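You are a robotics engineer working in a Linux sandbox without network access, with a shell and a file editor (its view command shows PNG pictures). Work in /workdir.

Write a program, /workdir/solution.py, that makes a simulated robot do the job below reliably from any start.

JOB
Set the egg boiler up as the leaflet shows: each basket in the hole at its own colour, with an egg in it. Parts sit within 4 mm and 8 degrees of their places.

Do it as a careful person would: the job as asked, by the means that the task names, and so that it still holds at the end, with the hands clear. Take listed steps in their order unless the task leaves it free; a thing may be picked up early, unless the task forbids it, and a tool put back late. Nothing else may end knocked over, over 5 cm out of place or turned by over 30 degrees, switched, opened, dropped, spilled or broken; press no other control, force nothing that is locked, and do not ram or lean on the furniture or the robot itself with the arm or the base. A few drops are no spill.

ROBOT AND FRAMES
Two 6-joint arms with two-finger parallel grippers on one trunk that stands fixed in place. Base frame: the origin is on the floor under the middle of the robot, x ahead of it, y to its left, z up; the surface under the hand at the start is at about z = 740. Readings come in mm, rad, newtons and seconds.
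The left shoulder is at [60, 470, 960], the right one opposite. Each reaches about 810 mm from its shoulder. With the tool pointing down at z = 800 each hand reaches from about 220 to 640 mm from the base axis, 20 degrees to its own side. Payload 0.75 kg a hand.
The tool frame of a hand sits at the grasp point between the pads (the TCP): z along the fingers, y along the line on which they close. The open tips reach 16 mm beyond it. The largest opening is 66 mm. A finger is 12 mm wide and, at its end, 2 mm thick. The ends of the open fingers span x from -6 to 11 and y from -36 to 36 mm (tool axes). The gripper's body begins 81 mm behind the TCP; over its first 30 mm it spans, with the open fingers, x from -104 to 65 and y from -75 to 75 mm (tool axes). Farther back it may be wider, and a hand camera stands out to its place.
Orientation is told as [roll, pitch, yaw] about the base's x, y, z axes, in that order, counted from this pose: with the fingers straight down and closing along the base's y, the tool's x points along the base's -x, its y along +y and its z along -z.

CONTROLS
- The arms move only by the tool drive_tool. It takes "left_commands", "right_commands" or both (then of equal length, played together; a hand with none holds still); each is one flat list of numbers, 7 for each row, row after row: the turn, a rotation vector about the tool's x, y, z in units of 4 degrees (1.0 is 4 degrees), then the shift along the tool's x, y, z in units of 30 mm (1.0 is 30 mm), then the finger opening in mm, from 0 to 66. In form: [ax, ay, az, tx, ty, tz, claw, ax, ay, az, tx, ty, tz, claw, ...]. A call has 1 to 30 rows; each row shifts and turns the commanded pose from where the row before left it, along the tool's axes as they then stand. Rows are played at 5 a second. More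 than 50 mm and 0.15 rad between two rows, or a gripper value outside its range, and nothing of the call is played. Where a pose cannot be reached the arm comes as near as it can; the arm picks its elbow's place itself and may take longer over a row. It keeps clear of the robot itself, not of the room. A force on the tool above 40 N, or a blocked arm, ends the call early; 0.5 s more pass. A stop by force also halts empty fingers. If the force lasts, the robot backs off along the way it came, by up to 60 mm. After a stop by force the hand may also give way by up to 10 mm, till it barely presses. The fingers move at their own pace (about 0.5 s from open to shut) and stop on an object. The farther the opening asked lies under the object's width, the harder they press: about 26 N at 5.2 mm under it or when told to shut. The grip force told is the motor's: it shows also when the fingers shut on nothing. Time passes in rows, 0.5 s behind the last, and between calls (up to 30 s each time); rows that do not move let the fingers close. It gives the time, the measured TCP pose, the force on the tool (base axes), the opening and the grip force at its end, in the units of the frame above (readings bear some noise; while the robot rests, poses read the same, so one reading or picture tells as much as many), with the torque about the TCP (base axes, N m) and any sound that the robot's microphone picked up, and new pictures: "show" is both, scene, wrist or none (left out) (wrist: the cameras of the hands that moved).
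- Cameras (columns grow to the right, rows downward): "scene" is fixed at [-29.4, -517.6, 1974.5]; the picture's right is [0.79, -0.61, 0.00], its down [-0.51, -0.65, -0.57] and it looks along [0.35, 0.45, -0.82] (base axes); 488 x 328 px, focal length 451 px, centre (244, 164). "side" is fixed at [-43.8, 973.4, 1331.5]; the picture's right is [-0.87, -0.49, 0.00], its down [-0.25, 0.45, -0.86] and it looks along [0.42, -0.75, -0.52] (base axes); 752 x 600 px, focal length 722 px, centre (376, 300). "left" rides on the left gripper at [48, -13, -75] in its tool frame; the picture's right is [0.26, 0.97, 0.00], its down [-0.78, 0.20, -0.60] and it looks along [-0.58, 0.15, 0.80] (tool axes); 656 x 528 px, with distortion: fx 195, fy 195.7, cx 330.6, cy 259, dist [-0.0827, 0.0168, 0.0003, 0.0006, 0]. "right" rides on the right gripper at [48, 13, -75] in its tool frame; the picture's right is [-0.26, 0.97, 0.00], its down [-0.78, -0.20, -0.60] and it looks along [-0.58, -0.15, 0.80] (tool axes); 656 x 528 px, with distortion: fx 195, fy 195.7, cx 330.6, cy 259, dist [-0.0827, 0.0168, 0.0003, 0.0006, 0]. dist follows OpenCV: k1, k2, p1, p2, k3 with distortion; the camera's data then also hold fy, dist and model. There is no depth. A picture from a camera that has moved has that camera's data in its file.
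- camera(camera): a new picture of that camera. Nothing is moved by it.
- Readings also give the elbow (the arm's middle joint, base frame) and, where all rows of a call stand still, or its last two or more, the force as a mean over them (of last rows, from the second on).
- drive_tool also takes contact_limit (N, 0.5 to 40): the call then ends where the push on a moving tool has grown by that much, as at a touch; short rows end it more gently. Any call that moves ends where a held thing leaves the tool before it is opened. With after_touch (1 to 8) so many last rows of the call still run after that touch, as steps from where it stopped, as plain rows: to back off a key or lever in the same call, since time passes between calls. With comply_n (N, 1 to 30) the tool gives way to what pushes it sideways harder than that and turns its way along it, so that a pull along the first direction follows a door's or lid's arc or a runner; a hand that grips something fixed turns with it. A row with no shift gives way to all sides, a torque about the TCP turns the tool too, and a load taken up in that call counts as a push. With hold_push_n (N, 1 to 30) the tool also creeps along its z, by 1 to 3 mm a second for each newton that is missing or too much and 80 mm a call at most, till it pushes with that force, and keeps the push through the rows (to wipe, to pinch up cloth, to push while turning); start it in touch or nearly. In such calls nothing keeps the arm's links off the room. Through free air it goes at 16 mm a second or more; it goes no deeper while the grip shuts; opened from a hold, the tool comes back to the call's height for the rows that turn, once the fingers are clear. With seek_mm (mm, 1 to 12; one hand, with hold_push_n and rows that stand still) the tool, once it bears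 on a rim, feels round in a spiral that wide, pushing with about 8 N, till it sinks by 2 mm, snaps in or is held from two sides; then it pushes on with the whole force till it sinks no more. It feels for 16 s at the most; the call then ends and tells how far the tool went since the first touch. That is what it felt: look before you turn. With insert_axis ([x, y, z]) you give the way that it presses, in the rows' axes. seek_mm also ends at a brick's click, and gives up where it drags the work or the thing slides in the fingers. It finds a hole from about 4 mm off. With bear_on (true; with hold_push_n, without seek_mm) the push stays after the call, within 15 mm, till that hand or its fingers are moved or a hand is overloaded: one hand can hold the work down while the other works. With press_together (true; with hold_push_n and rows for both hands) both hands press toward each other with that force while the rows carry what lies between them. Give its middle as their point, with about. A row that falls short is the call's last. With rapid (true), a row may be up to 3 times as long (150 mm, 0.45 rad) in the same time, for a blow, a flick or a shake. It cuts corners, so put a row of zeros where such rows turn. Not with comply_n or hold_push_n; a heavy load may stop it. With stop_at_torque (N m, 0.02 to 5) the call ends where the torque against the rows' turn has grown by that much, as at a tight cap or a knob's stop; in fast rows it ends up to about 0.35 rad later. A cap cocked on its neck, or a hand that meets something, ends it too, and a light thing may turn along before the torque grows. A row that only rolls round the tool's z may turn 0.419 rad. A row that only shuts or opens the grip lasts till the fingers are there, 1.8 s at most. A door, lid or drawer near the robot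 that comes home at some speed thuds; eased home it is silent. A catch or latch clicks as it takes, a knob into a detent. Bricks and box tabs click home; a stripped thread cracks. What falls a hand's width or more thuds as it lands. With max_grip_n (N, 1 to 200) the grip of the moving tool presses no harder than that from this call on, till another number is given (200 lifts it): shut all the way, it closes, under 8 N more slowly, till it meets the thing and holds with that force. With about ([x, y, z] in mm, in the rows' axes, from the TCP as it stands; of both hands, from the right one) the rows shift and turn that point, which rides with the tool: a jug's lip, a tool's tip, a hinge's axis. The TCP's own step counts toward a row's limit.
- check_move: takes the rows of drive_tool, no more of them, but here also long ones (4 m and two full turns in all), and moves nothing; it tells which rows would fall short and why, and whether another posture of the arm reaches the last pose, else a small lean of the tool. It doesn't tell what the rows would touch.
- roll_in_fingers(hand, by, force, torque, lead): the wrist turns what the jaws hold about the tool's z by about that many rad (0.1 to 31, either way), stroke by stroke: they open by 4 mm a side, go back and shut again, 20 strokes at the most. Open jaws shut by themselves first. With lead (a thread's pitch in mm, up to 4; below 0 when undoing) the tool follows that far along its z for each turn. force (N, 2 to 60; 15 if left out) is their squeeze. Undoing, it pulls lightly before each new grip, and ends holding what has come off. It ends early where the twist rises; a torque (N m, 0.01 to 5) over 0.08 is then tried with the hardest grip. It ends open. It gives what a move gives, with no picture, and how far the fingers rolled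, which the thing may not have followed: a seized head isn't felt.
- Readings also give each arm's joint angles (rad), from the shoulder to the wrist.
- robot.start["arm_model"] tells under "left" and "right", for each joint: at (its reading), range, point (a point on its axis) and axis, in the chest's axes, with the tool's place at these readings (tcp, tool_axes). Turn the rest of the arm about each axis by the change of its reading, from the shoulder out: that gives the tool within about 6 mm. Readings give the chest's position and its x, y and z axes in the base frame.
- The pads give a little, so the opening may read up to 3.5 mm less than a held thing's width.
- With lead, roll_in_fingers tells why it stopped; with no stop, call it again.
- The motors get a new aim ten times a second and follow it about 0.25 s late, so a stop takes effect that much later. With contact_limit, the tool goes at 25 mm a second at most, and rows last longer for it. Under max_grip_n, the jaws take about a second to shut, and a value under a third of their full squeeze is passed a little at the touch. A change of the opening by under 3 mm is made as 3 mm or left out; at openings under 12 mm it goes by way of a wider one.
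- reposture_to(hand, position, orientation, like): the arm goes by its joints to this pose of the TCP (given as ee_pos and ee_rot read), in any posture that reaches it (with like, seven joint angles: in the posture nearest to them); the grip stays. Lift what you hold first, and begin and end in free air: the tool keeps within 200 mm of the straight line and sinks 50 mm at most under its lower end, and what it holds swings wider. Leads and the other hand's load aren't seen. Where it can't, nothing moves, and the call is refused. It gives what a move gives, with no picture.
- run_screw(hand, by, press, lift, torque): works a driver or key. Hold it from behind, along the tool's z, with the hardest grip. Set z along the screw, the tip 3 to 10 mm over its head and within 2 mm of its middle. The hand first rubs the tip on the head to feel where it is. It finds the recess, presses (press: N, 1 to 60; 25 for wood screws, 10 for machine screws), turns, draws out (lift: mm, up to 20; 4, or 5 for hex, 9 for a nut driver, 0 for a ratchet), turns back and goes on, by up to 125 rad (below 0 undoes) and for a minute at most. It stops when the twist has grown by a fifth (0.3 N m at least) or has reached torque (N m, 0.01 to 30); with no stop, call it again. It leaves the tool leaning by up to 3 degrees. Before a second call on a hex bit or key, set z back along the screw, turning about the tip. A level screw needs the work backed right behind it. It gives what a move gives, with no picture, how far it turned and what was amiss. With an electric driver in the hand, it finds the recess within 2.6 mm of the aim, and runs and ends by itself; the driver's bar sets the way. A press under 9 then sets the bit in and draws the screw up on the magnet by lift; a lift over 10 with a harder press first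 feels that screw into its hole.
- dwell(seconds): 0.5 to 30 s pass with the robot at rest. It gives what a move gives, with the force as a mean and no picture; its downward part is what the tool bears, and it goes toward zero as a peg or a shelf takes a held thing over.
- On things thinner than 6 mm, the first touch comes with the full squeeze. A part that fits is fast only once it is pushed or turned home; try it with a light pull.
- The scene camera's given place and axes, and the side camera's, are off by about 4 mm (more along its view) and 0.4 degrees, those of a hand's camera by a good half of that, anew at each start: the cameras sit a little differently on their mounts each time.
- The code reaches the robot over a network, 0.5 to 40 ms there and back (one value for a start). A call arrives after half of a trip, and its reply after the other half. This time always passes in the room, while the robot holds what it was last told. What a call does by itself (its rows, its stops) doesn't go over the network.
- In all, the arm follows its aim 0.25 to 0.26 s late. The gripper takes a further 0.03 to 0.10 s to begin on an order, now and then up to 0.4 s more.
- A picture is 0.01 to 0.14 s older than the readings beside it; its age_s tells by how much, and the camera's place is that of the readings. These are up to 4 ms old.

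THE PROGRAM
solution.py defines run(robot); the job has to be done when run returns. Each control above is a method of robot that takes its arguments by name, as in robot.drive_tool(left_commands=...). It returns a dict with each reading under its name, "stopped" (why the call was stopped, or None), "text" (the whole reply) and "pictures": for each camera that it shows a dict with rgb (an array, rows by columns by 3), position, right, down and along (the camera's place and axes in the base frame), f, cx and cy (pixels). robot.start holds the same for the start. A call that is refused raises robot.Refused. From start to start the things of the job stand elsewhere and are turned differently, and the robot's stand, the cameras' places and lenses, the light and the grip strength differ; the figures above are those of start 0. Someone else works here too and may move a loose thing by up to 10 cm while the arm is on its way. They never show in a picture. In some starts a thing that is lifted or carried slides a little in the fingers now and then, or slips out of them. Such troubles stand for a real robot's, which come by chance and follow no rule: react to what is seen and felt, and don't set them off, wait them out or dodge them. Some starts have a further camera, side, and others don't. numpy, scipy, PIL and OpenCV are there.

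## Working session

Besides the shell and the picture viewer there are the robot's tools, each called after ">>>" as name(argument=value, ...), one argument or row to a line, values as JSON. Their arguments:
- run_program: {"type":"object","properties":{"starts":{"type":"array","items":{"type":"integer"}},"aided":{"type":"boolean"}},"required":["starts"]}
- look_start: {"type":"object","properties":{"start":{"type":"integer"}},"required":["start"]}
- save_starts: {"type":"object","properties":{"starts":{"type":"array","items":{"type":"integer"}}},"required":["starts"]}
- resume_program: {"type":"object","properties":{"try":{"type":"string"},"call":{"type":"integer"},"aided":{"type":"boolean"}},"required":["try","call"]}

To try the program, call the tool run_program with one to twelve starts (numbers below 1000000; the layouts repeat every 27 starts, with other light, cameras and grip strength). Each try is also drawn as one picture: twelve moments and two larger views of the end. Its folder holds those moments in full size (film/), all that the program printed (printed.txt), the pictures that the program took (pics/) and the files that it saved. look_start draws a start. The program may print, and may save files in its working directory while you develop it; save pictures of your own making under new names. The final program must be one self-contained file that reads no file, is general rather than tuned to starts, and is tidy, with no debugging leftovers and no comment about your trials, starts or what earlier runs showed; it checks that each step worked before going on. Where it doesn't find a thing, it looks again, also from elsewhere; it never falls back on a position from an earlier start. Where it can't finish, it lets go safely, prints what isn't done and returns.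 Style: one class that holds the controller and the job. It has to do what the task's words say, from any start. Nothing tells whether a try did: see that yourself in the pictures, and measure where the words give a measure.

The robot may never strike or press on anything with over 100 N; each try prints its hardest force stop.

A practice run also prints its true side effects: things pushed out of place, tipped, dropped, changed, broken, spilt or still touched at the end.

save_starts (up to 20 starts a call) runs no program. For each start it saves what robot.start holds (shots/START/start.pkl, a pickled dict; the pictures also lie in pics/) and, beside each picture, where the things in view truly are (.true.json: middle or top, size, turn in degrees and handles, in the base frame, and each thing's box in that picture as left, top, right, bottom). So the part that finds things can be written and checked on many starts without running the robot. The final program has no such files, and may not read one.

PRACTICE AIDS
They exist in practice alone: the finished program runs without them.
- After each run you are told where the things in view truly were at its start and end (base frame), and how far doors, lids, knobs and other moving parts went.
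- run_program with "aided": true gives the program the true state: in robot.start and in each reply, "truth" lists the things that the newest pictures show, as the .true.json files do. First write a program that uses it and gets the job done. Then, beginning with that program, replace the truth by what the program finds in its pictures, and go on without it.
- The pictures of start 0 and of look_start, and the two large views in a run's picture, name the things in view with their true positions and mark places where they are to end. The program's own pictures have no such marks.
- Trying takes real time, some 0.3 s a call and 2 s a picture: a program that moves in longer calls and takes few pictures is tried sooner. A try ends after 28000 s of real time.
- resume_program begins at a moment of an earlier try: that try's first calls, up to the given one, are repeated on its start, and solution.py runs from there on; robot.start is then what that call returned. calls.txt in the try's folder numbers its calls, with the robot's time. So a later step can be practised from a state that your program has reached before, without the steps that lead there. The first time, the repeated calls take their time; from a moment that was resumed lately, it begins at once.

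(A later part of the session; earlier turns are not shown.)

```bash
cd /workdir && ls -la . src dev runs && wc -l src/* && cat src/10_geometry.py src/20_shapes.py
```

```text
.:
total 48
drwxr-xr-x  9 agent agent 4096 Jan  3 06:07 .
drwxr-xr-x 22 root  root  4096 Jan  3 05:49 ..
drwxr-xr-x  2 agent agent 4096 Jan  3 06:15 dev
drwxr-xr-x  2 agent agent 4096 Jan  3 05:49 pics
drwxr-xr-x  7 agent agent 4096 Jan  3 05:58 runs
drwxr-xr-x 29 agent agent 4096 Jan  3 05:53 shots
-rw-r--r--  1 agent agent 5138 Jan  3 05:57 solution.py
drwxr-xr-x  2 agent agent 4096 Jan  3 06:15 src
drwxr-xr-x  3 agent agent 4096 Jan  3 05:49 start0
drwxr-xr-x  2 agent agent 4096 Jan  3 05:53 v

dev:
total 660
drwxr-xr-x 2 agent agent   4096 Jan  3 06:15 .
drwxr-xr-x 9 agent agent   4096 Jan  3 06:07 ..
-rw-r--r-- 1 agent agent   5030 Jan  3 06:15 20_shapes_proto.py
-rw-r--r-- 1 agent agent   4022 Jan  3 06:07 ba.py
-rw-r--r-- 1 agent agent    666 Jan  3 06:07 ba1.py
-rw-r--r-- 1 agent agent   2763 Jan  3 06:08 ba2.py
-rw-r--r-- 1 agent agent  55590 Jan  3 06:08 cams.pkl
-rw-r--r-- 1 agent agent 178729 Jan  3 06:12 cams2.pkl
-rw-r--r-- 1 agent agent 356089 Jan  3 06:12 err.pkl
-rw-r--r-- 1 agent agent    675 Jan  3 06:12 err1.py
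-rw-r--r-- 1 agent agent   1993 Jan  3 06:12 err2.py
-rw-r--r-- 1 agent agent    518 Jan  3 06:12 err3.py
-rw-r--r-- 1 agent agent    668 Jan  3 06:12 err4.py
-rw-r--r-- 1 agent agent   1960 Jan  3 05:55 exp0.py
-rw-r--r-- 1 agent agent   2125 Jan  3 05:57 exp1.py
-rw-r--r-- 1 agent agent    885 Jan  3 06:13 fing.py
-rw-r--r-- 1 agent agent   2147 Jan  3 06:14 fing2.py
-rw-r--r-- 1 agent agent   3013 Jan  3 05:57 kin.py
-rw-r--r-- 1 agent agent   8708 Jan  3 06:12 things2.pkl
-rw-r--r-- 1 agent agent   1952 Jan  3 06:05 util.py

runs:
total 28
drwxr-xr-x 7 agent agent 4096 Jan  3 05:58 .
drwxr-xr-x 9 agent agent 4096 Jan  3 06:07 ..
drwxr-xr-x 3 agent agent 4096 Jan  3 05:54 003_start18
drwxr-xr-x 4 agent agent 4096 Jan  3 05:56 004_start0
drwxr-xr-x 4 agent agent 4096 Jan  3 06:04 005_start0
drwxr-xr-x 4 agent agent 4096 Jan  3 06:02 005_start21
drwxr-xr-x 4 agent agent 4096 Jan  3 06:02 005_start4

src:
total 60
drwxr-xr-x 2 agent agent  4096 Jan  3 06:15 .
drwxr-xr-x 9 agent agent  4096 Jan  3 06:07 ..
-rw-r--r-- 1 agent agent  4496 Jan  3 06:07 10_geometry.py
-rw-r--r-- 1 agent agent  9006 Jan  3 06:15 20_shapes.py
-rw-r--r-- 1 agent agent  4669 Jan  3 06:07 30_image.py
-rw-r--r-- 1 agent agent 12480 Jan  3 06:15 50_belief.py
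-rw-r--r-- 1 agent agent  4117 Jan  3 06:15 60_motion.py
  129 src/10_geometry.py
  178 src/20_shapes.py
   96 src/30_image.py
  234 src/50_belief.py
   81 src/60_motion.py
  718 total
"""Sets up the egg boiler: pan, rack, six baskets at their colours, an egg in each.

Lengths are in mm and angles in rad. A pose is a 4 x 4 matrix; the frame of a part
has its origin in the middle of its foot and z up.
"""
from types import SimpleNamespace as Record

import cv2
import numpy as np
from scipy.spatial import ConvexHull
from scipy.spatial.transform import Rotation

TABLE = 740.0
UP = np.array([0.0, 0.0, 1.0])
DOWN = np.diag([-1.0, 1.0, -1.0])
DEG = np.pi / 180

HANDS = ("left", "right")
SHOULDER = {"left": np.array([60.0, 470.0, 960.0]), "right": np.array([60.0, -470.0, 960.0])}
JOINT_SIGN = {"left": np.array([-1.0, 1, 1, -1, 1, -1]), "right": np.ones(6)}
UPPER_ARM, FOREARM, HAND = np.array([59.55, 0.0, 300.0]), 300.0, 199.75
JOINT_LOW = np.array([-2.0, -1.2, 0.40, -1.75, 0.22, -2.93])
JOINT_HIGH = np.array([2.0, 1.17, 2.9, 1.75, 2.10, 2.93])


# ------------------------------------------------------------------ poses and kinematics

def unit(v):
    return v / np.maximum(np.linalg.norm(v, axis=-1, keepdims=True), 1e-9)


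def turn(axis, angle):
    """Rotation matrices about the x, y or z axis (0, 1, 2), for one angle or many."""
    angle = np.asarray(angle, float)
    i, j = (axis + 1) % 3, (axis + 2) % 3
    R = np.zeros(angle.shape + (3, 3))
    R[..., axis, axis] = 1
    R[..., i, i] = R[..., j, j] = np.cos(angle)
    R[..., j, i] = np.sin(angle)
    R[..., i, j] = -np.sin(angle)
    return R


def pose(R=np.eye(3), p=(0.0, 0.0, 0.0)):
    p = np.asarray(p, float)
    T = np.zeros(np.broadcast_shapes(R.shape[:-2], p.shape[:-1]) + (4, 4))
    T[..., :3, :3], T[..., :3, 3], T[..., 3, 3] = R, p, 1
    return T


def standing(x, y, yaw=0.0, z=TABLE):
    return pose(turn(2, yaw), np.stack(np.broadcast_arrays(x, y, z), -1))


def inverse(T):
    R = np.swapaxes(T[..., :3, :3], -1, -2)
    return pose(R, -(R @ T[..., :3, 3:])[..., 0])


def apply(T, points):
    return points @ np.swapaxes(T[..., :3, :3], -1, -2) + T[..., None, :3, 3]


def spot(T, point):
    return T[..., :3, :3] @ np.asarray(point, float) + T[..., :3, 3]


def shifted(T, offset):
    return pose(T[..., :3, :3], T[..., :3, 3] + offset)


def nudged(T, step):
    """T shifted by step[:3] and turned about its own origin by step[3:], in its parent's axes."""
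    return pose(Rotation.from_rotvec(step[3:]).as_matrix() @ T[:3, :3], T[:3, 3] + step[:3])


def difference(A, B):
    """The step that nudges B into A."""
    return np.r_[A[:3, 3] - B[:3, 3], Rotation.from_matrix(A[:3, :3] @ B[:3, :3].T).as_rotvec()]


def yaw_of(T):
    return np.arctan2(T[1, 0] - T[0, 1], T[0, 0] + T[1, 1])


def tilt_of(T):
    return np.arccos(np.clip(T[..., 2, 2], -1, 1))


def arm_chain(hand, q):
    """Tool pose, joint axes and points on these axes, for one posture or many."""
    waist = turn(2, q[..., 0])
    fore = waist @ turn(1, q[..., 1] + q[..., 2])
    rolled = fore @ turn(2, q[..., 3])
    tool = rolled @ turn(1, q[..., 4]) @ turn(2, q[..., 5])
    elbow = SHOULDER[hand] + waist @ turn(1, q[..., 1]) @ UPPER_ARM
    wrist = elbow + FOREARM * fore[..., 2]
    shoulder = np.broadcast_to(SHOULDER[hand], elbow.shape)
    axes = np.stack([waist[..., 2], waist[..., 1], waist[..., 1], fore[..., 2], rolled[..., 1], tool[..., 2]], -2)
    points = np.stack([shoulder, shoulder, elbow, wrist, wrist, wrist], -2)
    return pose(tool, wrist + HAND * tool[..., 2]), axes, points


def forward(hand, q):
    return arm_chain(hand, q)[0]


def jacobian(hand, q):
    T, axes, points = arm_chain(hand, q)
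    return np.vstack([np.cross(axes, T[:3, 3] - points).T, axes.T])


def backward(hand, T):
    """Elbow-up joint angles for one tool pose or many; beyond reach the arm is straight."""
    w = T[..., :3, 3] - HAND * T[..., :3, 2] - SHOULDER[hand]
    length, kink = np.linalg.norm(UPPER_ARM), np.arctan2(UPPER_ARM[0], UPPER_ARM[2])
    bend = np.arccos(np.clip(((w * w).sum(-1) - length ** 2 - FOREARM ** 2) / (2 * length * FOREARM), -1, 1))
    waist = np.arctan2(w[..., 1], w[..., 0])
    lift = (np.arctan2(np.hypot(w[..., 0], w[..., 1]), w[..., 2])
            - np.arctan2(FOREARM * np.sin(bend), length + FOREARM * np.cos(bend)))
    M = np.swapaxes(turn(2, waist) @ turn(1, lift + bend), -1, -2) @ T[..., :3, :3]
    return np.stack([waist, lift - kink, bend + kink, np.arctan2(M[..., 1, 2], M[..., 0, 2]),
                     tilt_of(M), np.arctan2(M[..., 2, 1], -M[..., 2, 0])], -1)


def joint_margin(q):
    return np.minimum(q - JOINT_LOW, JOINT_HIGH - q).min(-1)


# ------------------------------------------------------------------ shapes

def ring(radius, z, x=0.0, y=0.0, n=32):
    a = np.arange(n) * 2 * np.pi / n
    return np.c_[x + radius * np.cos(a), y + radius * np.sin(a), np.full(n, z)]


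def oblong(hx, hy, z, x=0.0, y=0.0, radius=0.0):
    """Corners of a level rectangle, counter-clockwise, rounded by radius."""
    corners = []
    for k, (sx, sy) in enumerate(((1, 1), (-1, 1), (-1, -1), (1, -1))):
        for a in (k + np.linspace(0, 1, 4 if radius else 1)) * np.pi / 2:
            corners.append([x + sx * (hx - radius) + radius * np.cos(a), y + sy * (hy - radius) + radius * np.sin(a), z])
    return np.array(corners)


def block(hx, hy, z0, z1, x=0.0, y=0.0, radius=0.0):
    levels = [(0.0, 1.0), (0.3, 0.3), (1.0, 0.0)] if radius else [(0.0, 0.0)]
    return np.vstack([oblong(hx - inset * radius, hy - inset * radius, z, x, y, (1 - inset) * radius)
                      for rise, inset in levels for z in (z0 + rise * radius, z1 - rise * radius)])


def edge_pieces(starts, ends, outward, face_a, face_b, colour, step=6.0):
    """Cuts edges into short pieces. A piece shows when just one of its two faces does."""
    counts = np.ceil(np.linalg.norm(ends - starts, axis=1) / step).astype(int)
    i = np.repeat(np.arange(len(starts)), counts)
    span = (ends - starts)[i] / counts[i, None]
    middle = starts[i] + span * (np.concatenate([np.arange(n) for n in counts]) + 0.5)[:, None]
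    return Record(middle=middle, span=span, outward=unit(outward)[i], face_a=face_a[i], face_b=face_b[i], colour=colour)


def solid(points, colour=None, mouth=None):
    """A convex body. With a colour its outline is looked for; mouth is the half size of an open top."""
    hull = ConvexHull(points)
    planes, face = np.unique(np.round(hull.equations, 5), axis=0, return_inverse=True)
    face = face.ravel()
    i, k = np.nonzero((hull.neighbors > np.arange(len(face))[:, None]) & (face[hull.neighbors] != face[:, None]))
    a, b = planes[face[i]], planes[face[hull.neighbors[i, k]]]
    edges = edge_pieces(points[hull.simplices[i, (k + 1) % 3]], points[hull.simplices[i, (k + 2) % 3]],
                        (a + b)[:, :3], a, b, colour)
    low, high = points.min(0), points.max(0)
    return Record(planes=planes, edges=edges, mouth=mouth, centre=(low + high) / 2, half=(high - low) / 2,
                  corners=points[hull.vertices], wire=np.vstack([points[hull.vertices], edges.middle]))


def drawn(loop, colour, hole=False):
    """The border of a flat patch, or of a hole in one, counter-clockwise as seen."""
    ends = np.roll(loop, -1, 0)
    normal = unit(np.cross(loop, ends).sum(0))
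    face = np.tile(np.r_[normal, -normal @ loop[0]], (len(loop), 1))
    never = np.tile([0.0, 0.0, 0.0, -1.0], (len(loop), 1))
    return edge_pieces(loop, ends, np.cross(ends - loop, normal) * (-1 if hole else 1), face, never, colour)


def turned(profile, x=0.0, y=0.0, n=32):
    return np.vstack([ring(radius, z, x, y, n) for radius, z in profile])


def walls(inner_low, inner_high, thickness):
    """Four walls around a hollow that is given by its lower and upper rectangle."""
    inner = np.stack([inner_low, inner_high])
    corners = np.concatenate([inner, inner + thickness * np.sign(inner) * [1, 1, 0]])
    return [solid(corners[:, [k, k - 1]].reshape(-1, 3)) for k in range(4)]


def shape(solids, patches=(), bulk=None):
    """solids and patches tell how a thing looks, bulk what room it takes."""
    edges = [s.edges for s in solids if s.edges.colour] + list(patches)
    return Record(solids=solids, edges=edges, bulk=bulk or solids)


SEATS = {"red": (-1, 1), "yellow": (0, 1), "green": (1, 1), "blue": (-1, -1), "white": (0, -1), "purple": (1, -1)}
HOLE_X, HOLE_Y = 63.0, 34.0
CUP_X, CUP_Y, CUP_FLOOR = 66.0, 33.0, 3.9
BOILER_FLOOR, PAN_FLOOR, BASKET_FLOOR = 16.0, 1.5, 2.0
EGG_LENGTH, EGG_RADIUS, EGG_WAIST = 56.0, 21.5, 25.5


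def boiler_shape():
    marks = [drawn(oblong(20.3, 7.4, 68.2, HOLE_X * i, 86 * j), colour) for colour, (i, j) in SEATS.items()]
    label = oblong(118, 26.5, 96.1, 0, 34.2)[:, [0, 2, 1]] * [1, -1, 1]
    bulk = walls(oblong(107, 74.5, 0), oblong(107, 74.5, 68), np.array([18, 21.5, 0]))
    return shape([solid(block(124.8, 95.7, 0.5, 68), "black", mouth=(107, 74.5))],
                 marks + [drawn(label, "black", hole=True)], bulk)


def pan_shape():
    rim = oblong(105.3, 72.8, 69.4, radius=5)
    return shape([solid(np.vstack([oblong(101, 68.5, 0, radius=5), rim]), mouth=(105, 72.5))],
                 [drawn(rim, "steel"), drawn(oblong(97.5, 65.3, 3), "steel")],
                 walls(oblong(99.5, 67, 0), oblong(104.5, 72, 70), 1.5))


def rack_shape():
    holes = [drawn(ring(25.7, 15, HOLE_X * i, HOLE_Y * j), "steel", hole=True) for i, j in SEATS.values()]
    plate, stem = solid(block(98, 65.5, 0, 15)), solid(block(12, 2, 15, 70))
    return shape([plate, stem, solid(block(17.8, 5.8, 70, 92, radius=2), "black")],
                 holes + [drawn(oblong(98, 65.5, 15), "steel")], [plate, stem, solid(block(18, 6, 70, 92))])


def basket_shape(colour):
    profile = ((19, 0), (23.5, 4), (24.7, 10), (25, 20.5))
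    stem = solid(block(5, 1, 18, 76, y=24.5))
    tab = solid(block(10.7, 5.8, 76.2, 101.7, y=29, radius=2), colour)
    return shape([solid(turned(profile), colour, mouth=(25, 25)), stem, tab], [drawn(ring(24.8, 20.5), colour)],
                 [solid(turned(profile[::2] + profile[3:], n=16)), stem, solid(block(11, 6, 76, 102, y=29))])


def egg_shape():
    def profile(n):
        a = np.linspace(0.08, np.pi - 0.08, n)
        return np.c_[21.4 * np.sin(a) * (1 + 0.12 * np.cos(a)), EGG_LENGTH / 2 * (1 - np.cos(a))]

    return shape([solid(turned(profile(19), n=28), "egg")], bulk=[solid(turned(profile(9), n=12))])


def flat_shape():
    cups = [solid(turned(((29, 3), (25, 19)), CUP_X * i, CUP_Y * j, 16), mouth=(25, 25)) for i, j in SEATS.values()]
    return shape([solid(block(97.3, 63.3, 0, 3))] + cups, [drawn(oblong(97.3, 63.3, 3), "white")])


def leaflet_shape():
    sheet = np.array([[-210, -96, 3], [210, -96, 3], [210, 50, 263], [-210, 50, 263.0]])
    return shape([solid(np.vstack([sheet, oblong(210, 96, 0)]))], [drawn(sheet, "paper")])


SHAPES = {"boiler": boiler_shape(), "pan": pan_shape(), "rack": rack_shape(), "egg": egg_shape(),
          "flat": flat_shape(), "leaflet": leaflet_shape(), **{colour: basket_shape(colour) for colour in SEATS}}


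def finger(side, sections, colour=None):
    """Part of a shut finger, from cross-sections (z, least x, most x, inner y, outer y)."""
    return solid(np.array([[x, side * y, z] for z, *xy in sections for x in xy[:2] for y in xy[2:]]), colour)


FINGER_TIP = [(16.3, -1.7, 8.0, 0.3, 2.3), (-38, -20.9, 18.7, 5.5, 27.2)]
FINGER_ROOT = [FINGER_TIP[1], (-51, -24, 29, 4, 27.5), (-60, -23, 28, 4, 27.5), (-81, -16, 21, 4, 27.5)]
FINGERS = {side: shape([finger(side, FINGER_TIP, "black"), finger(side, FINGER_ROOT)]) for side in (-1, 1)}
PALM = [solid(block(24, 75, -112, -80)), solid(block(26, 26, -225, -112)),
        solid(np.array([[x, y, z] for x, z in ((-104, -126), (-94, -103), (-55, -120), (-20, -125), (-20, -150), (-65, -150))
                        for y in (-24.0, 24.0)]))]
LENS_BOX = {hand: solid(np.array([[x, y + dy, z] for x, z in ((24, -90), (24, -82), (56, -66), (69, -82), (53, -96))
                                  for dy in (-13.0, 13.0)]))
            for hand, y in (("left", -14), ("right", 14))}
PAD = np.array([3.0, 0.0, 9.0])


def gripper(hand, opening):
    """The bodies of a hand, each with its pose in the tool frame."""
    fingers = [(body, pose(p=(0, side * opening / 2, 0))) for side in FINGERS for body in FINGERS[side].solids]
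    return fingers + [(body, np.eye(4)) for body in PALM + [LENS_BOX[hand]]]


def distance_to(body, points):
    """A lower bound of the distance from a convex body; below zero inside it."""
    planes = body.planes.astype(np.float32)
    flat = points.reshape(-1, 3).astype(np.float32)
    return (planes[:, :3] @ flat.T + planes[:, 3:]).max(0).reshape(points.shape[:-1])


def clearance(bodies, tools, obstacles, enough, floor=TABLE):
    """For each tool pose, the least gap (up to enough) between the tool's bodies and the room."""
    least = np.full(len(tools), float(enough))
    for body, place in bodies:
        T = tools @ place
        least = np.minimum(least, apply(T, body.corners)[..., 2].min(1) - floor)
        centres, radius = spot(T, body.centre), np.linalg.norm(body.half)
        for other, where in obstacles:
            back = inverse(where)
            near = np.flatnonzero((distance_to(other, apply(back, centres)) - radius < least) & (least > -4))
            if len(near):
                relative = back @ T[near]
                gap = np.minimum(distance_to(other, apply(relative, body.corners)).min(1),
                                 distance_to(body, apply(inverse(relative), other.wire)).min(1))
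                least[near] = np.minimum(least[near], gap)
    return least
```

```bash
cd /workdir && cat src/30_image.py src/50_belief.py src/60_motion.py
```

```text
# ------------------------------------------------------------------ pictures

TABLE_RGB = np.array([132.0, 156.0, 122.0])
HUES = {"red": (0, 12, 0.45), "egg": (27, 9, 0.3), "yellow": (50, 8, 0.45), "green": (133, 22, 0.45),
        "blue": (218, 16, 0.4), "purple": (272, 18, 0.3)}


def project(lens, camera, points):
    """Pixel places of points, and whether each lies in the picture."""
    local = (points - camera[:3, 3]) @ camera[:3, :3]
    depth = np.maximum(local[..., 2], 1.0)
    x, y = local[..., 0] / depth, local[..., 1] / depth
    k1, k2, p1, p2, k3 = lens.dist
    r2 = x * x + y * y
    gain = 1 + r2 * (k1 + r2 * (k2 + r2 * k3))
    u = lens.fx * (x * gain + 2 * p1 * x * y + p2 * (r2 + 2 * x * x)) + lens.cx - 0.5
    v = lens.fy * (y * gain + p1 * (r2 + 2 * y * y) + 2 * p2 * x * y) + lens.cy - 0.5
    return np.stack([u, v], -1), (local[..., 2] > 10) & (u > 3) & (u < lens.width - 4) & (v > 3) & (v < lens.height - 4)


def sample(image, pixels):
    grid = np.clip(pixels, -1e3, 1e4).astype(np.float32).reshape(len(pixels), -1, 2)
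    values = cv2.remap(image, grid, None, cv2.INTER_LINEAR, borderMode=cv2.BORDER_REPLICATE)
    return values.reshape(pixels.shape[:-1] + image.shape[2:])


def ramp(value, low, high):
    return np.clip((value - low) / (high - low), 0, 1)


def colour_maps(rgb):
    """For each colour, how much each pixel of a white-balanced picture looks like it (0 to 1)."""
    hue, saturation, value = cv2.split(cv2.cvtColor(rgb, cv2.COLOR_RGB2HSV))

    def tinted(centre, width, least):
        off = np.abs((hue - centre + 180) % 360 - 180)
        return ramp(off, width + 6, width) * ramp(saturation, least * 0.7, least * 1.1) * ramp(value, 15, 35)

    maps = {name: tinted(*spec) for name, spec in HUES.items()}
    maps["table"] = tinted(105, 28, 0.12) * ramp(saturation, 0.5, 0.38) * ramp(value, 35, 60)
    plain = ramp(saturation, 0.4, 0.28) * (1 - maps["table"])
    maps["steel"] = plain * ramp(value, 25, 50)
    maps["white"] = maps["paper"] = plain * ramp(value, 70, 110)
    maps["black"] = np.maximum(ramp(value, 60, 40), plain * ramp(value, 125, 85))
    return maps


def hidden_by(body, T, eye, points, margin):
    """Which points a convex body at pose T, grown by margin, hides from the eye."""
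    start = (eye - T[:3, 3]) @ T[:3, :3]
    rays = (points - eye) @ T[:3, :3]
    length = np.linalg.norm(rays, axis=1)
    rays = rays / length[:, None]
    ahead = body.centre - start
    along = np.clip(rays @ ahead, 0, length)
    near = np.linalg.norm(ahead - rays * along[:, None], axis=1) < np.linalg.norm(body.half) + margin
    hidden = np.zeros(len(points), bool)
    if near.any():
        rays, length = rays[near], length[near]
        slope = rays @ body.planes[:, :3].T + 1e-12
        reach = (margin - body.planes[:, :3] @ start - body.planes[:, 3]) / slope
        enter = np.where(slope < 0, reach, 0).max(1)
        leave = np.where(slope > 0, reach, np.inf).min(1)
        blocked = (enter < leave) & (enter < length - 1)
        if body.mouth:
            entry = start + rays * enter[:, None] - body.centre
            through_mouth = (entry[:, 2] > body.half[2] + margin - 0.01) & (np.abs(entry[:, :2]) < body.mouth).all(1)
            blocked &= ~(through_mouth & (leave > length - 2))
        hidden[near] = blocked
    return hidden


def showing(edges, T, eye):
    """Which pieces of an edge set are turned so that they make an edge for the eye."""
    local = np.r_[(eye - T[:3, 3]) @ T[:3, :3], 1.0]
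    return (edges.face_a @ local > 0) != (edges.face_b @ local > 0)


def edge_candidates(view, pixels, normals, colours, reach, keep=4):
    """Offsets along the normals at which the picture has an edge, and how well each suits."""
    steps = np.arange(-reach - 2, reach + 2.25, 0.5)
    line = pixels[:, None] + normals[:, None] * steps[:, None]
    aside = normals[:, None, ::-1] * [1, -1]
    profile = sum(sample(view.tone, line + k * aside) for k in (-1, 0, 1)) / 3
    slope = np.linalg.norm(profile[:, 2:] - profile[:, :-2], axis=2)
    own = np.zeros(line.shape[:2])
    for colour in set(colours):
        own[colours == colour] = sample(view.maps[colour], line[colours == colour])
    before, here, after = slope[:, 2:-4], slope[:, 3:-3], slope[:, 4:-2]
    quality = ((here >= before) & (here > after)) * here ** 2 / (here ** 2 + 0.4 ** 2)
    quality *= (0.15 + 0.85 * own[:, :-8]) * (1 - 0.7 * own[:, 8:])
    offset = steps[4:-4] + 0.25 * np.clip((after - before) / np.maximum(2 * here - before - after, 1e-6), -1, 1)
    best = np.argsort(-quality, axis=1)[:, :keep]
    return np.take_along_axis(offset, best, 1), np.take_along_axis(quality, best, 1)


# ------------------------------------------------------------------ the controller and the job

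ARM_DOUBT = np.r_[np.array([0.6, 0.5, 0.5, 2.5, 2.5, 2.5]) * DEG, 8, 8, 4, 0.3 * DEG, 0.3 * DEG, 0]
SAG = np.array([0, 2.5, 2.0, 15, 11, 0]) * 1e-3
FRICTION = np.array([1.0, 11, 6, 2.5, 2.5, 3]) * 1e-3


def doubt(across, height, tilt, yaw):
    """Standard deviations of a pose, from mm and degrees."""
    return np.array([across, across, height, tilt * DEG, tilt * DEG, yaw * DEG])


class Setback(Exception):
    """A step did not work out and has to be planned anew."""


class EggBoilerJob:
    """Tracks the parts and the errors of arms and cameras in one Kalman filter, and does the job."""

    def __init__(self, robot):
        self.robot = robot
        self.reading = robot.start
        self.covariance = np.zeros((0, 0))
        self.arms, self.cameras, self.things = {}, {}, {}
        for hand in HANDS:
            self.arms[hand] = Record(slot=self.add_slot(ARM_DOUBT), error=np.zeros(12), load=None, opening=66.0,
                                     goal=self.joints(hand), aim=None, drag=np.zeros(6), trim=np.zeros(6))
        for name, picture in robot.start["pictures"].items():
            mount = self.given_place(picture)
            if name in HANDS:
                mount = inverse(self.read_tool(name)) @ mount
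            spread = doubt(1.5, 2, 0.2, 0.2) if name in HANDS else doubt(5, 5, 0.4, 0.4)
            self.cameras[name] = Record(slot=self.add_slot(spread), pose=mount)
        self.jitter = Record(slot=self.add_slot(np.zeros(6)), pose=np.eye(4))
        names = ["boiler", "pan", "rack", "flat", "leaflet", *SEATS] + [f"egg {k + 1}" for k in range(len(SEATS))]
        for name in names:
            look = name.split()[0]
            self.things[name] = Record(name=name, kind="basket" if name in SEATS else look, shape=SHAPES[look],
                                       slot=self.add_slot(np.zeros(6)), pose=None, holder=None, seat=None,
                                       shown=0.0, match=0.0)

    # -------------------------------------------------------------- belief

    def add_slot(self, spread):
        size = len(self.covariance)
        self.covariance = np.pad(self.covariance, (0, len(spread)))
        self.covariance[size:, size:] = np.diag(spread ** 2)
        return slice(size, size + len(spread))

    def believe(self, item, T, spread):
        """Starts the estimate of a pose afresh."""
        item.pose = T
        self.covariance[item.slot] = self.covariance[:, item.slot] = 0
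        self.loosen(item, spread)

    def loosen(self, item, spread):
        self.covariance[item.slot, item.slot] += np.diag(spread ** 2)

    def correct(self, step):
        for arm in self.arms.values():
            arm.error = arm.error + step[arm.slot]
        for item in [*self.cameras.values(), self.jitter, *self.known()]:
            item.pose = nudged(item.pose, step[item.slot])

    def known(self, kind=None):
        return [thing for thing in self.things.values() if thing.pose is not None and kind in (None, thing.kind)]

    def where(self, thing):
        return self.tool(thing.holder) @ thing.pose if thing.holder else thing.pose

    def read_tool(self, hand):
        R = Rotation.from_euler("xyz", self.reading[hand + "_ee_rot"]).as_matrix() @ DOWN
        return pose(R, self.reading[hand + "_ee_pos"])

    def joints(self, hand):
        return np.delete(self.reading[hand + "_joint angles"], 2) * JOINT_SIGN[hand]

    def width(self, hand):
        return self.reading[hand + "_gripper_width"]

    def footing(self, hand):
        """How the whole arm stands off its nominal place."""
        shoulder = pose(p=SHOULDER[hand])
        return nudged(shoulder, self.arms[hand].error[6:]) @ inverse(shoulder)

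    def tool(self, hand, q=None):
        """The true tool pose at the joint readings q (the present ones if left out)."""
        q = self.joints(hand) if q is None else q
        return self.footing(hand) @ forward(hand, q + self.arms[hand].error[:6])

    def posture(self, hand, T):
        """The joint readings at which the tool truly has the pose T."""
        return backward(hand, inverse(self.footing(hand)) @ T) - self.arms[hand].error[:6]

    def eye(self, name):
        mount = self.cameras[name].pose
        return self.tool(name) @ self.jitter.pose @ mount if name in HANDS else mount

    # -------------------------------------------------------------- tracking

    @staticmethod
    def given_place(picture):
        axes = np.column_stack([picture["right"], picture["down"], picture["along"]])
        return pose(Rotation.from_matrix(axes).as_matrix(), picture["position"])

    def develop(self, name, picture):
        """A picture, white-balanced on the table top, with its colour maps."""
        rgb = np.asarray(picture["rgb"], np.float32)
        lens = Record(fx=picture["f"], fy=picture.get("fy", picture["f"]), cx=picture["cx"], cy=picture["cy"],
                      dist=picture.get("dist", np.zeros(5)), width=rgb.shape[1],
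                      height=rgb.shape[0] * (0.86 if name in HANDS else 1))
        grid = np.stack(np.meshgrid(np.arange(260, 800, 10), np.arange(-450, 750, 10), TABLE), -1).reshape(-1, 3)
        pixels, inside = project(lens, self.eye(name), grid)
        colours = sample(rgb, pixels)[inside]
        greenish = colours[(colours[:, 1] > 0.54 * (colours[:, 0] + colours[:, 2])) & (colours[:, 1] > 50)]
        camera = self.cameras[name]
        if len(greenish) > 100:
            camera.gain = (TABLE_RGB / np.median(greenish, 0)).astype(np.float32)
        rgb = cv2.GaussianBlur(rgb * getattr(camera, "gain", 1), (0, 0), 0.6)
        return Record(name=name, lens=lens, rgb=rgb, tone=np.sqrt(rgb + 4), maps=colour_maps(rgb))

    def scenery(self, name):
        """All that a camera may show, as (thing or None, shape, pose)."""
        items = [(thing, thing.shape, self.where(thing)) for thing in self.known()]
        for hand in HANDS:
            T = self.tool(hand) @ (self.jitter.pose if hand == name else np.eye(4))
            items = [(t, s, T @ t.pose if t and t.holder == hand else where) for t, s, where in items]
            for side, look in FINGERS.items():
                watched = hand == name and self.arms[hand].load is None
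                items.append((None, look if watched else Record(solids=look.solids, edges=[]),
                              T @ pose(p=(0, side * self.width(hand) / 2, 0))))
            if hand != name:
                items.append((None, shape(PALM + [LENS_BOX[hand]]), T))
        return items

    def in_sight(self, name, items, points, owners=-1):
        """Which points are hidden neither by the items nor by an arm. owners index into items."""
        eye = self.eye(name)[:3, 3]
        free = np.ones(len(points), bool)
        for k, (_, look, T) in enumerate(items):
            for body in look.solids:
                for chosen, margin in ((free & (owners != k), 1.5), (free & (owners == k), -0.3)):
                    if chosen.any():
                        free[chosen] = ~hidden_by(body, T, eye, points[chosen], margin)
        rays, length = unit(points - eye), np.linalg.norm(points - eye, axis=1)
        for hand in HANDS:
            bends = np.vstack([SHOULDER[hand] - 130 * UP, arm_chain(hand, self.joints(hand))[2][1:4]])
            balls = np.linspace(bends[:-1], bends[1:], 8).reshape(-1, 3) - eye
            along = rays @ balls.T
            free &= ~(((balls ** 2).sum(1) - along ** 2 < 48 ** 2) & (along > 0) & (along < length[:, None])).any(1)
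        return free

    def sensitivity(self, name, thing):
        """How the state moves a thing (None: the camera's fingers) as the camera sees it, as a twist."""
        def twist(origin, R=np.eye(3)):
            return np.block([[R, np.cross(origin, R.T).T], [np.zeros((3, 3)), R]])

        def of_arm(hand):
            G = np.zeros((6, len(self.covariance)))
            arm = self.arms[hand]
            _, axes, points = arm_chain(hand, self.joints(hand) + arm.error[:6])
            G[:, arm.slot] = np.hstack([np.vstack([np.cross(points, axes).T, axes.T]), twist(SHOULDER[hand])])
            if hand == name:
                G[:, self.jitter.slot] = twist(self.tool(hand)[:3, 3], self.tool(hand)[:3, :3])
            return G

        def of_item(item, hand):
            parent = self.tool(hand) if hand else np.eye(4)
            G = of_arm(hand) if hand else np.zeros((6, len(self.covariance)))
            G[:, item.slot] = twist((parent @ item.pose)[:3, 3], parent[:3, :3])
            return G

        moved = of_item(thing, thing.holder) if thing else of_arm(name)
        return moved - of_item(self.cameras[name], name if name in HANDS else None)

    def outline(self, view):
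        """The pieces of edge that the view should show, and how the state moves each across itself."""
        camera, items = self.eye(view.name), self.scenery(view.name)
        parts = []
        for k, (_, look, T) in enumerate(items):
            for edges in look.edges:
                on = showing(edges, T, camera[:3, 3])
                parts.append((apply(T, edges.middle[on]), edges.span[on] @ T[:3, :3].T, edges.outward[on] @ T[:3, :3].T,
                              np.full(on.sum(), k), np.full(on.sum(), edges.colour)))
        columns = [np.concatenate(column) for column in zip(*parts)]
        keep = project(view.lens, camera, columns[0])[1]
        keep[keep] = self.in_sight(view.name, items, columns[0][keep], columns[3][keep])
        points, spans, outward, owners, colours = (column[keep] for column in columns)
        pixels = project(view.lens, camera, points)[0]
        slopes = np.stack([project(view.lens, camera, points + 0.01 * axis)[0] - pixels for axis in np.eye(3)], -1) / 0.01
        tangents = np.einsum("nij,nj->ni", slopes, spans)
        normals = unit(tangents)[:, ::-1] * [1, -1]
        normals *= np.sign(np.einsum("ni,nij,nj->n", normals, slopes, outward))[:, None]
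        pulls = np.einsum("ni,nij->nj", normals, slopes)
        rows = np.zeros((len(points), len(self.covariance)))
        for k in set(owners):
            own = owners == k
            rows[own] = np.c_[pulls[own], np.cross(points[own], pulls[own])] @ self.sensitivity(view.name, items[k][0])
        return Record(pixels=pixels, normals=normals, colours=colours, rows=rows, owners=owners,
                      weights=np.minimum(1, np.linalg.norm(tangents, axis=1) / 5))

    def track(self, view):
        """Fits the belief to the edges in a view. Notes for each thing how much of it shows, and how well."""
        self.believe(self.jitter, np.eye(4), doubt(0.4, 0.4, 0.1, 0.1))
        things = self.known()
        for thing in things:
            thing.shown = thing.match = 0.0
        prior, total = self.covariance, np.zeros(len(self.covariance))
        trust = np.ones(len(things) + 6)
        for wide, narrow in ((1.0, 0.2), (0.3, 0.05), (0.05, 0.01)):
            edges = self.outline(view)
            if len(edges.pixels) < 5:
                return
            spread = np.sqrt(np.maximum(((edges.rows @ prior) * edges.rows).sum(1), 0))
            reach = int(np.clip(2.5 * wide * spread.max(), 4, 28))
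            offsets, quality = edge_candidates(view, edges.pixels, edges.normals, edges.colours, reach)
            step = np.zeros_like(total)
            for share in np.geomspace(wide, narrow, 7):
                blur = np.hypot(np.minimum(share * spread, 15), 1.0 + share)
                votes = quality * np.exp(-0.5 * ((offsets - (edges.rows @ step)[:, None]) / blur[:, None]) ** 2)
                found = votes.sum(1) / (votes.sum(1) + 0.15)
                measured = (votes * offsets).sum(1) / (votes.sum(1) + 1e-12) + edges.rows @ total
                weighted = edges.rows.T * (found * edges.weights * trust[edges.owners] / blur ** 2)
                posterior = np.linalg.solve(np.eye(len(prior)) + prior @ (weighted @ edges.rows), prior)
                step = posterior @ (weighted @ measured) - total
            self.correct(step)
            total += step
            for k, thing in enumerate(things):
                weights = edges.weights * (edges.owners == k)
                thing.shown, thing.match = weights.sum(), weights @ found / (weights.sum() + 1e-9)
                trust[k] = ramp(thing.match, 0.15, 0.35)
        self.covariance = (posterior + posterior.T) / 2
        view.edges, view.found = edges, found

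    # -------------------------------------------------------------- moving

    def sag(self, hand, q):
        """How far gravity pulls each joint beyond its command."""
        T, axes, points = arm_chain(hand, q)
        load = self.arms[hand].load
        masses = [(0.8, 0.3 * points[1] + 0.7 * points[2], 2), (0.73, 0.38 * points[2] + 0.62 * points[3], 3),
                  (0.8, spot(T, (-8, 0, -110)), 6)]
        torque = np.zeros(6)
        for mass, centre, n in masses:
            torque[:n] += (np.cross(centre - points[:n], -9.81e-3 * mass * UP) * axes[:n]).sum(1)
        return SAG * torque

    def anchor(self, hand):
        """Makes the arm's commanded pose known by commanding a pose outright."""
        arm = self.arms[hand]
        arm.goal, arm.trim = self.joints(hand), np.zeros(6)
        arm.aim = arm.goal - self.sag(hand, arm.goal)
        T = forward(hand, arm.aim)
        self.reading = self.robot.reposture_to(
            hand=hand, position=T[:3, 3].tolist(), like=np.insert(arm.aim * JOINT_SIGN[hand], 2, 0).tolist(),
            orientation=Rotation.from_matrix(T[:3, :3] @ DOWN).as_euler("xyz").tolist())

    def play(self, hand, aims, **options):
        """Commands these postures, one a row."""
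        arm, rows = self.arms[hand], []
        for aim in aims:
            step = difference(inverse(forward(hand, arm.aim)) @ forward(hand, aim), np.eye(4))
            count = int(max(np.linalg.norm(step[:3]) / 48, np.linalg.norm(step[3:]) / 0.145)) + 1
            poses = forward(hand, np.linspace(arm.aim, aim, count + 1))
            for move in inverse(poses[:-1]) @ poses[1:]:
                step = difference(move, np.eye(4))
                rows.append([*step[3:] / (4 * DEG), *step[:3] / 30, arm.opening])
            arm.aim = aim
        for first in range(0, len(rows), 30):
            commands = {hand + "_commands": np.ravel(rows[first:first + 30]).tolist()}
            self.reading = self.robot.drive_tool(**commands, **options)
            if self.reading["stopped"] or "out of reach" in self.reading["text"]:
                print("STOP", self.reading["text"])
                raise Setback("stopped")

    def follow(self, hand, postures, **options):
        """Leads the arm through postures, making up for its sag and its friction."""
        arm, aims = self.arms[hand], []
        for q in postures:
            arm.drag = np.clip(arm.drag + (q - arm.goal) / 0.006, -1, 1)
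            arm.trim = arm.trim * np.exp(-np.abs(q - arm.goal).max() / 0.5)
            arm.goal = q
            aims.append(q - self.sag(hand, q) + FRICTION * arm.drag + arm.trim)
        self.play(hand, aims, **options)

    def line(self, hand, target, stride):
        """Postures that lead the tool straight to the target, slowing at the end."""
        start = self.tool(hand, self.arms[hand].goal)
        step = difference(target, start)
        count = int(1.4 * max(np.linalg.norm(step[:3]) / stride, np.linalg.norm(step[3:]) / 0.12)) + 1
        shares = np.sin(np.linspace(0, np.pi / 2, count + 1)[1:]) ** 1.5
        return self.posture(hand, np.array([nudged(start, share * step) for share in shares]))

    def settle(self, hand, target, across=1.0, height=1.5, tries=6):
        """Trims the command until the fingertips are at the target. Tells how far off they are."""
        arm = self.arms[hand]
        for _ in range(tries):
            off = difference(target, self.tool(hand))
            if np.hypot(*off[:2]) < across and abs(off[2]) < height and np.linalg.norm(off[3:]) < across * DEG:
                break
            goal = self.posture(hand, target)
            arm.trim = arm.trim + 0.7 * (arm.goal - self.joints(hand))
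            self.follow(hand, [goal])
        return difference(target, self.tool(hand))

    def grip(self, hand, opening, rows=3, **options):
        arm = self.arms[hand]
        arm.opening = float(opening)
        self.play(hand, [arm.aim] * rows, **options)

    def look(self, name):
        view = self.develop(name, self.robot.camera(camera=name)["pictures"][name])
        self.track(view)
        return view
```

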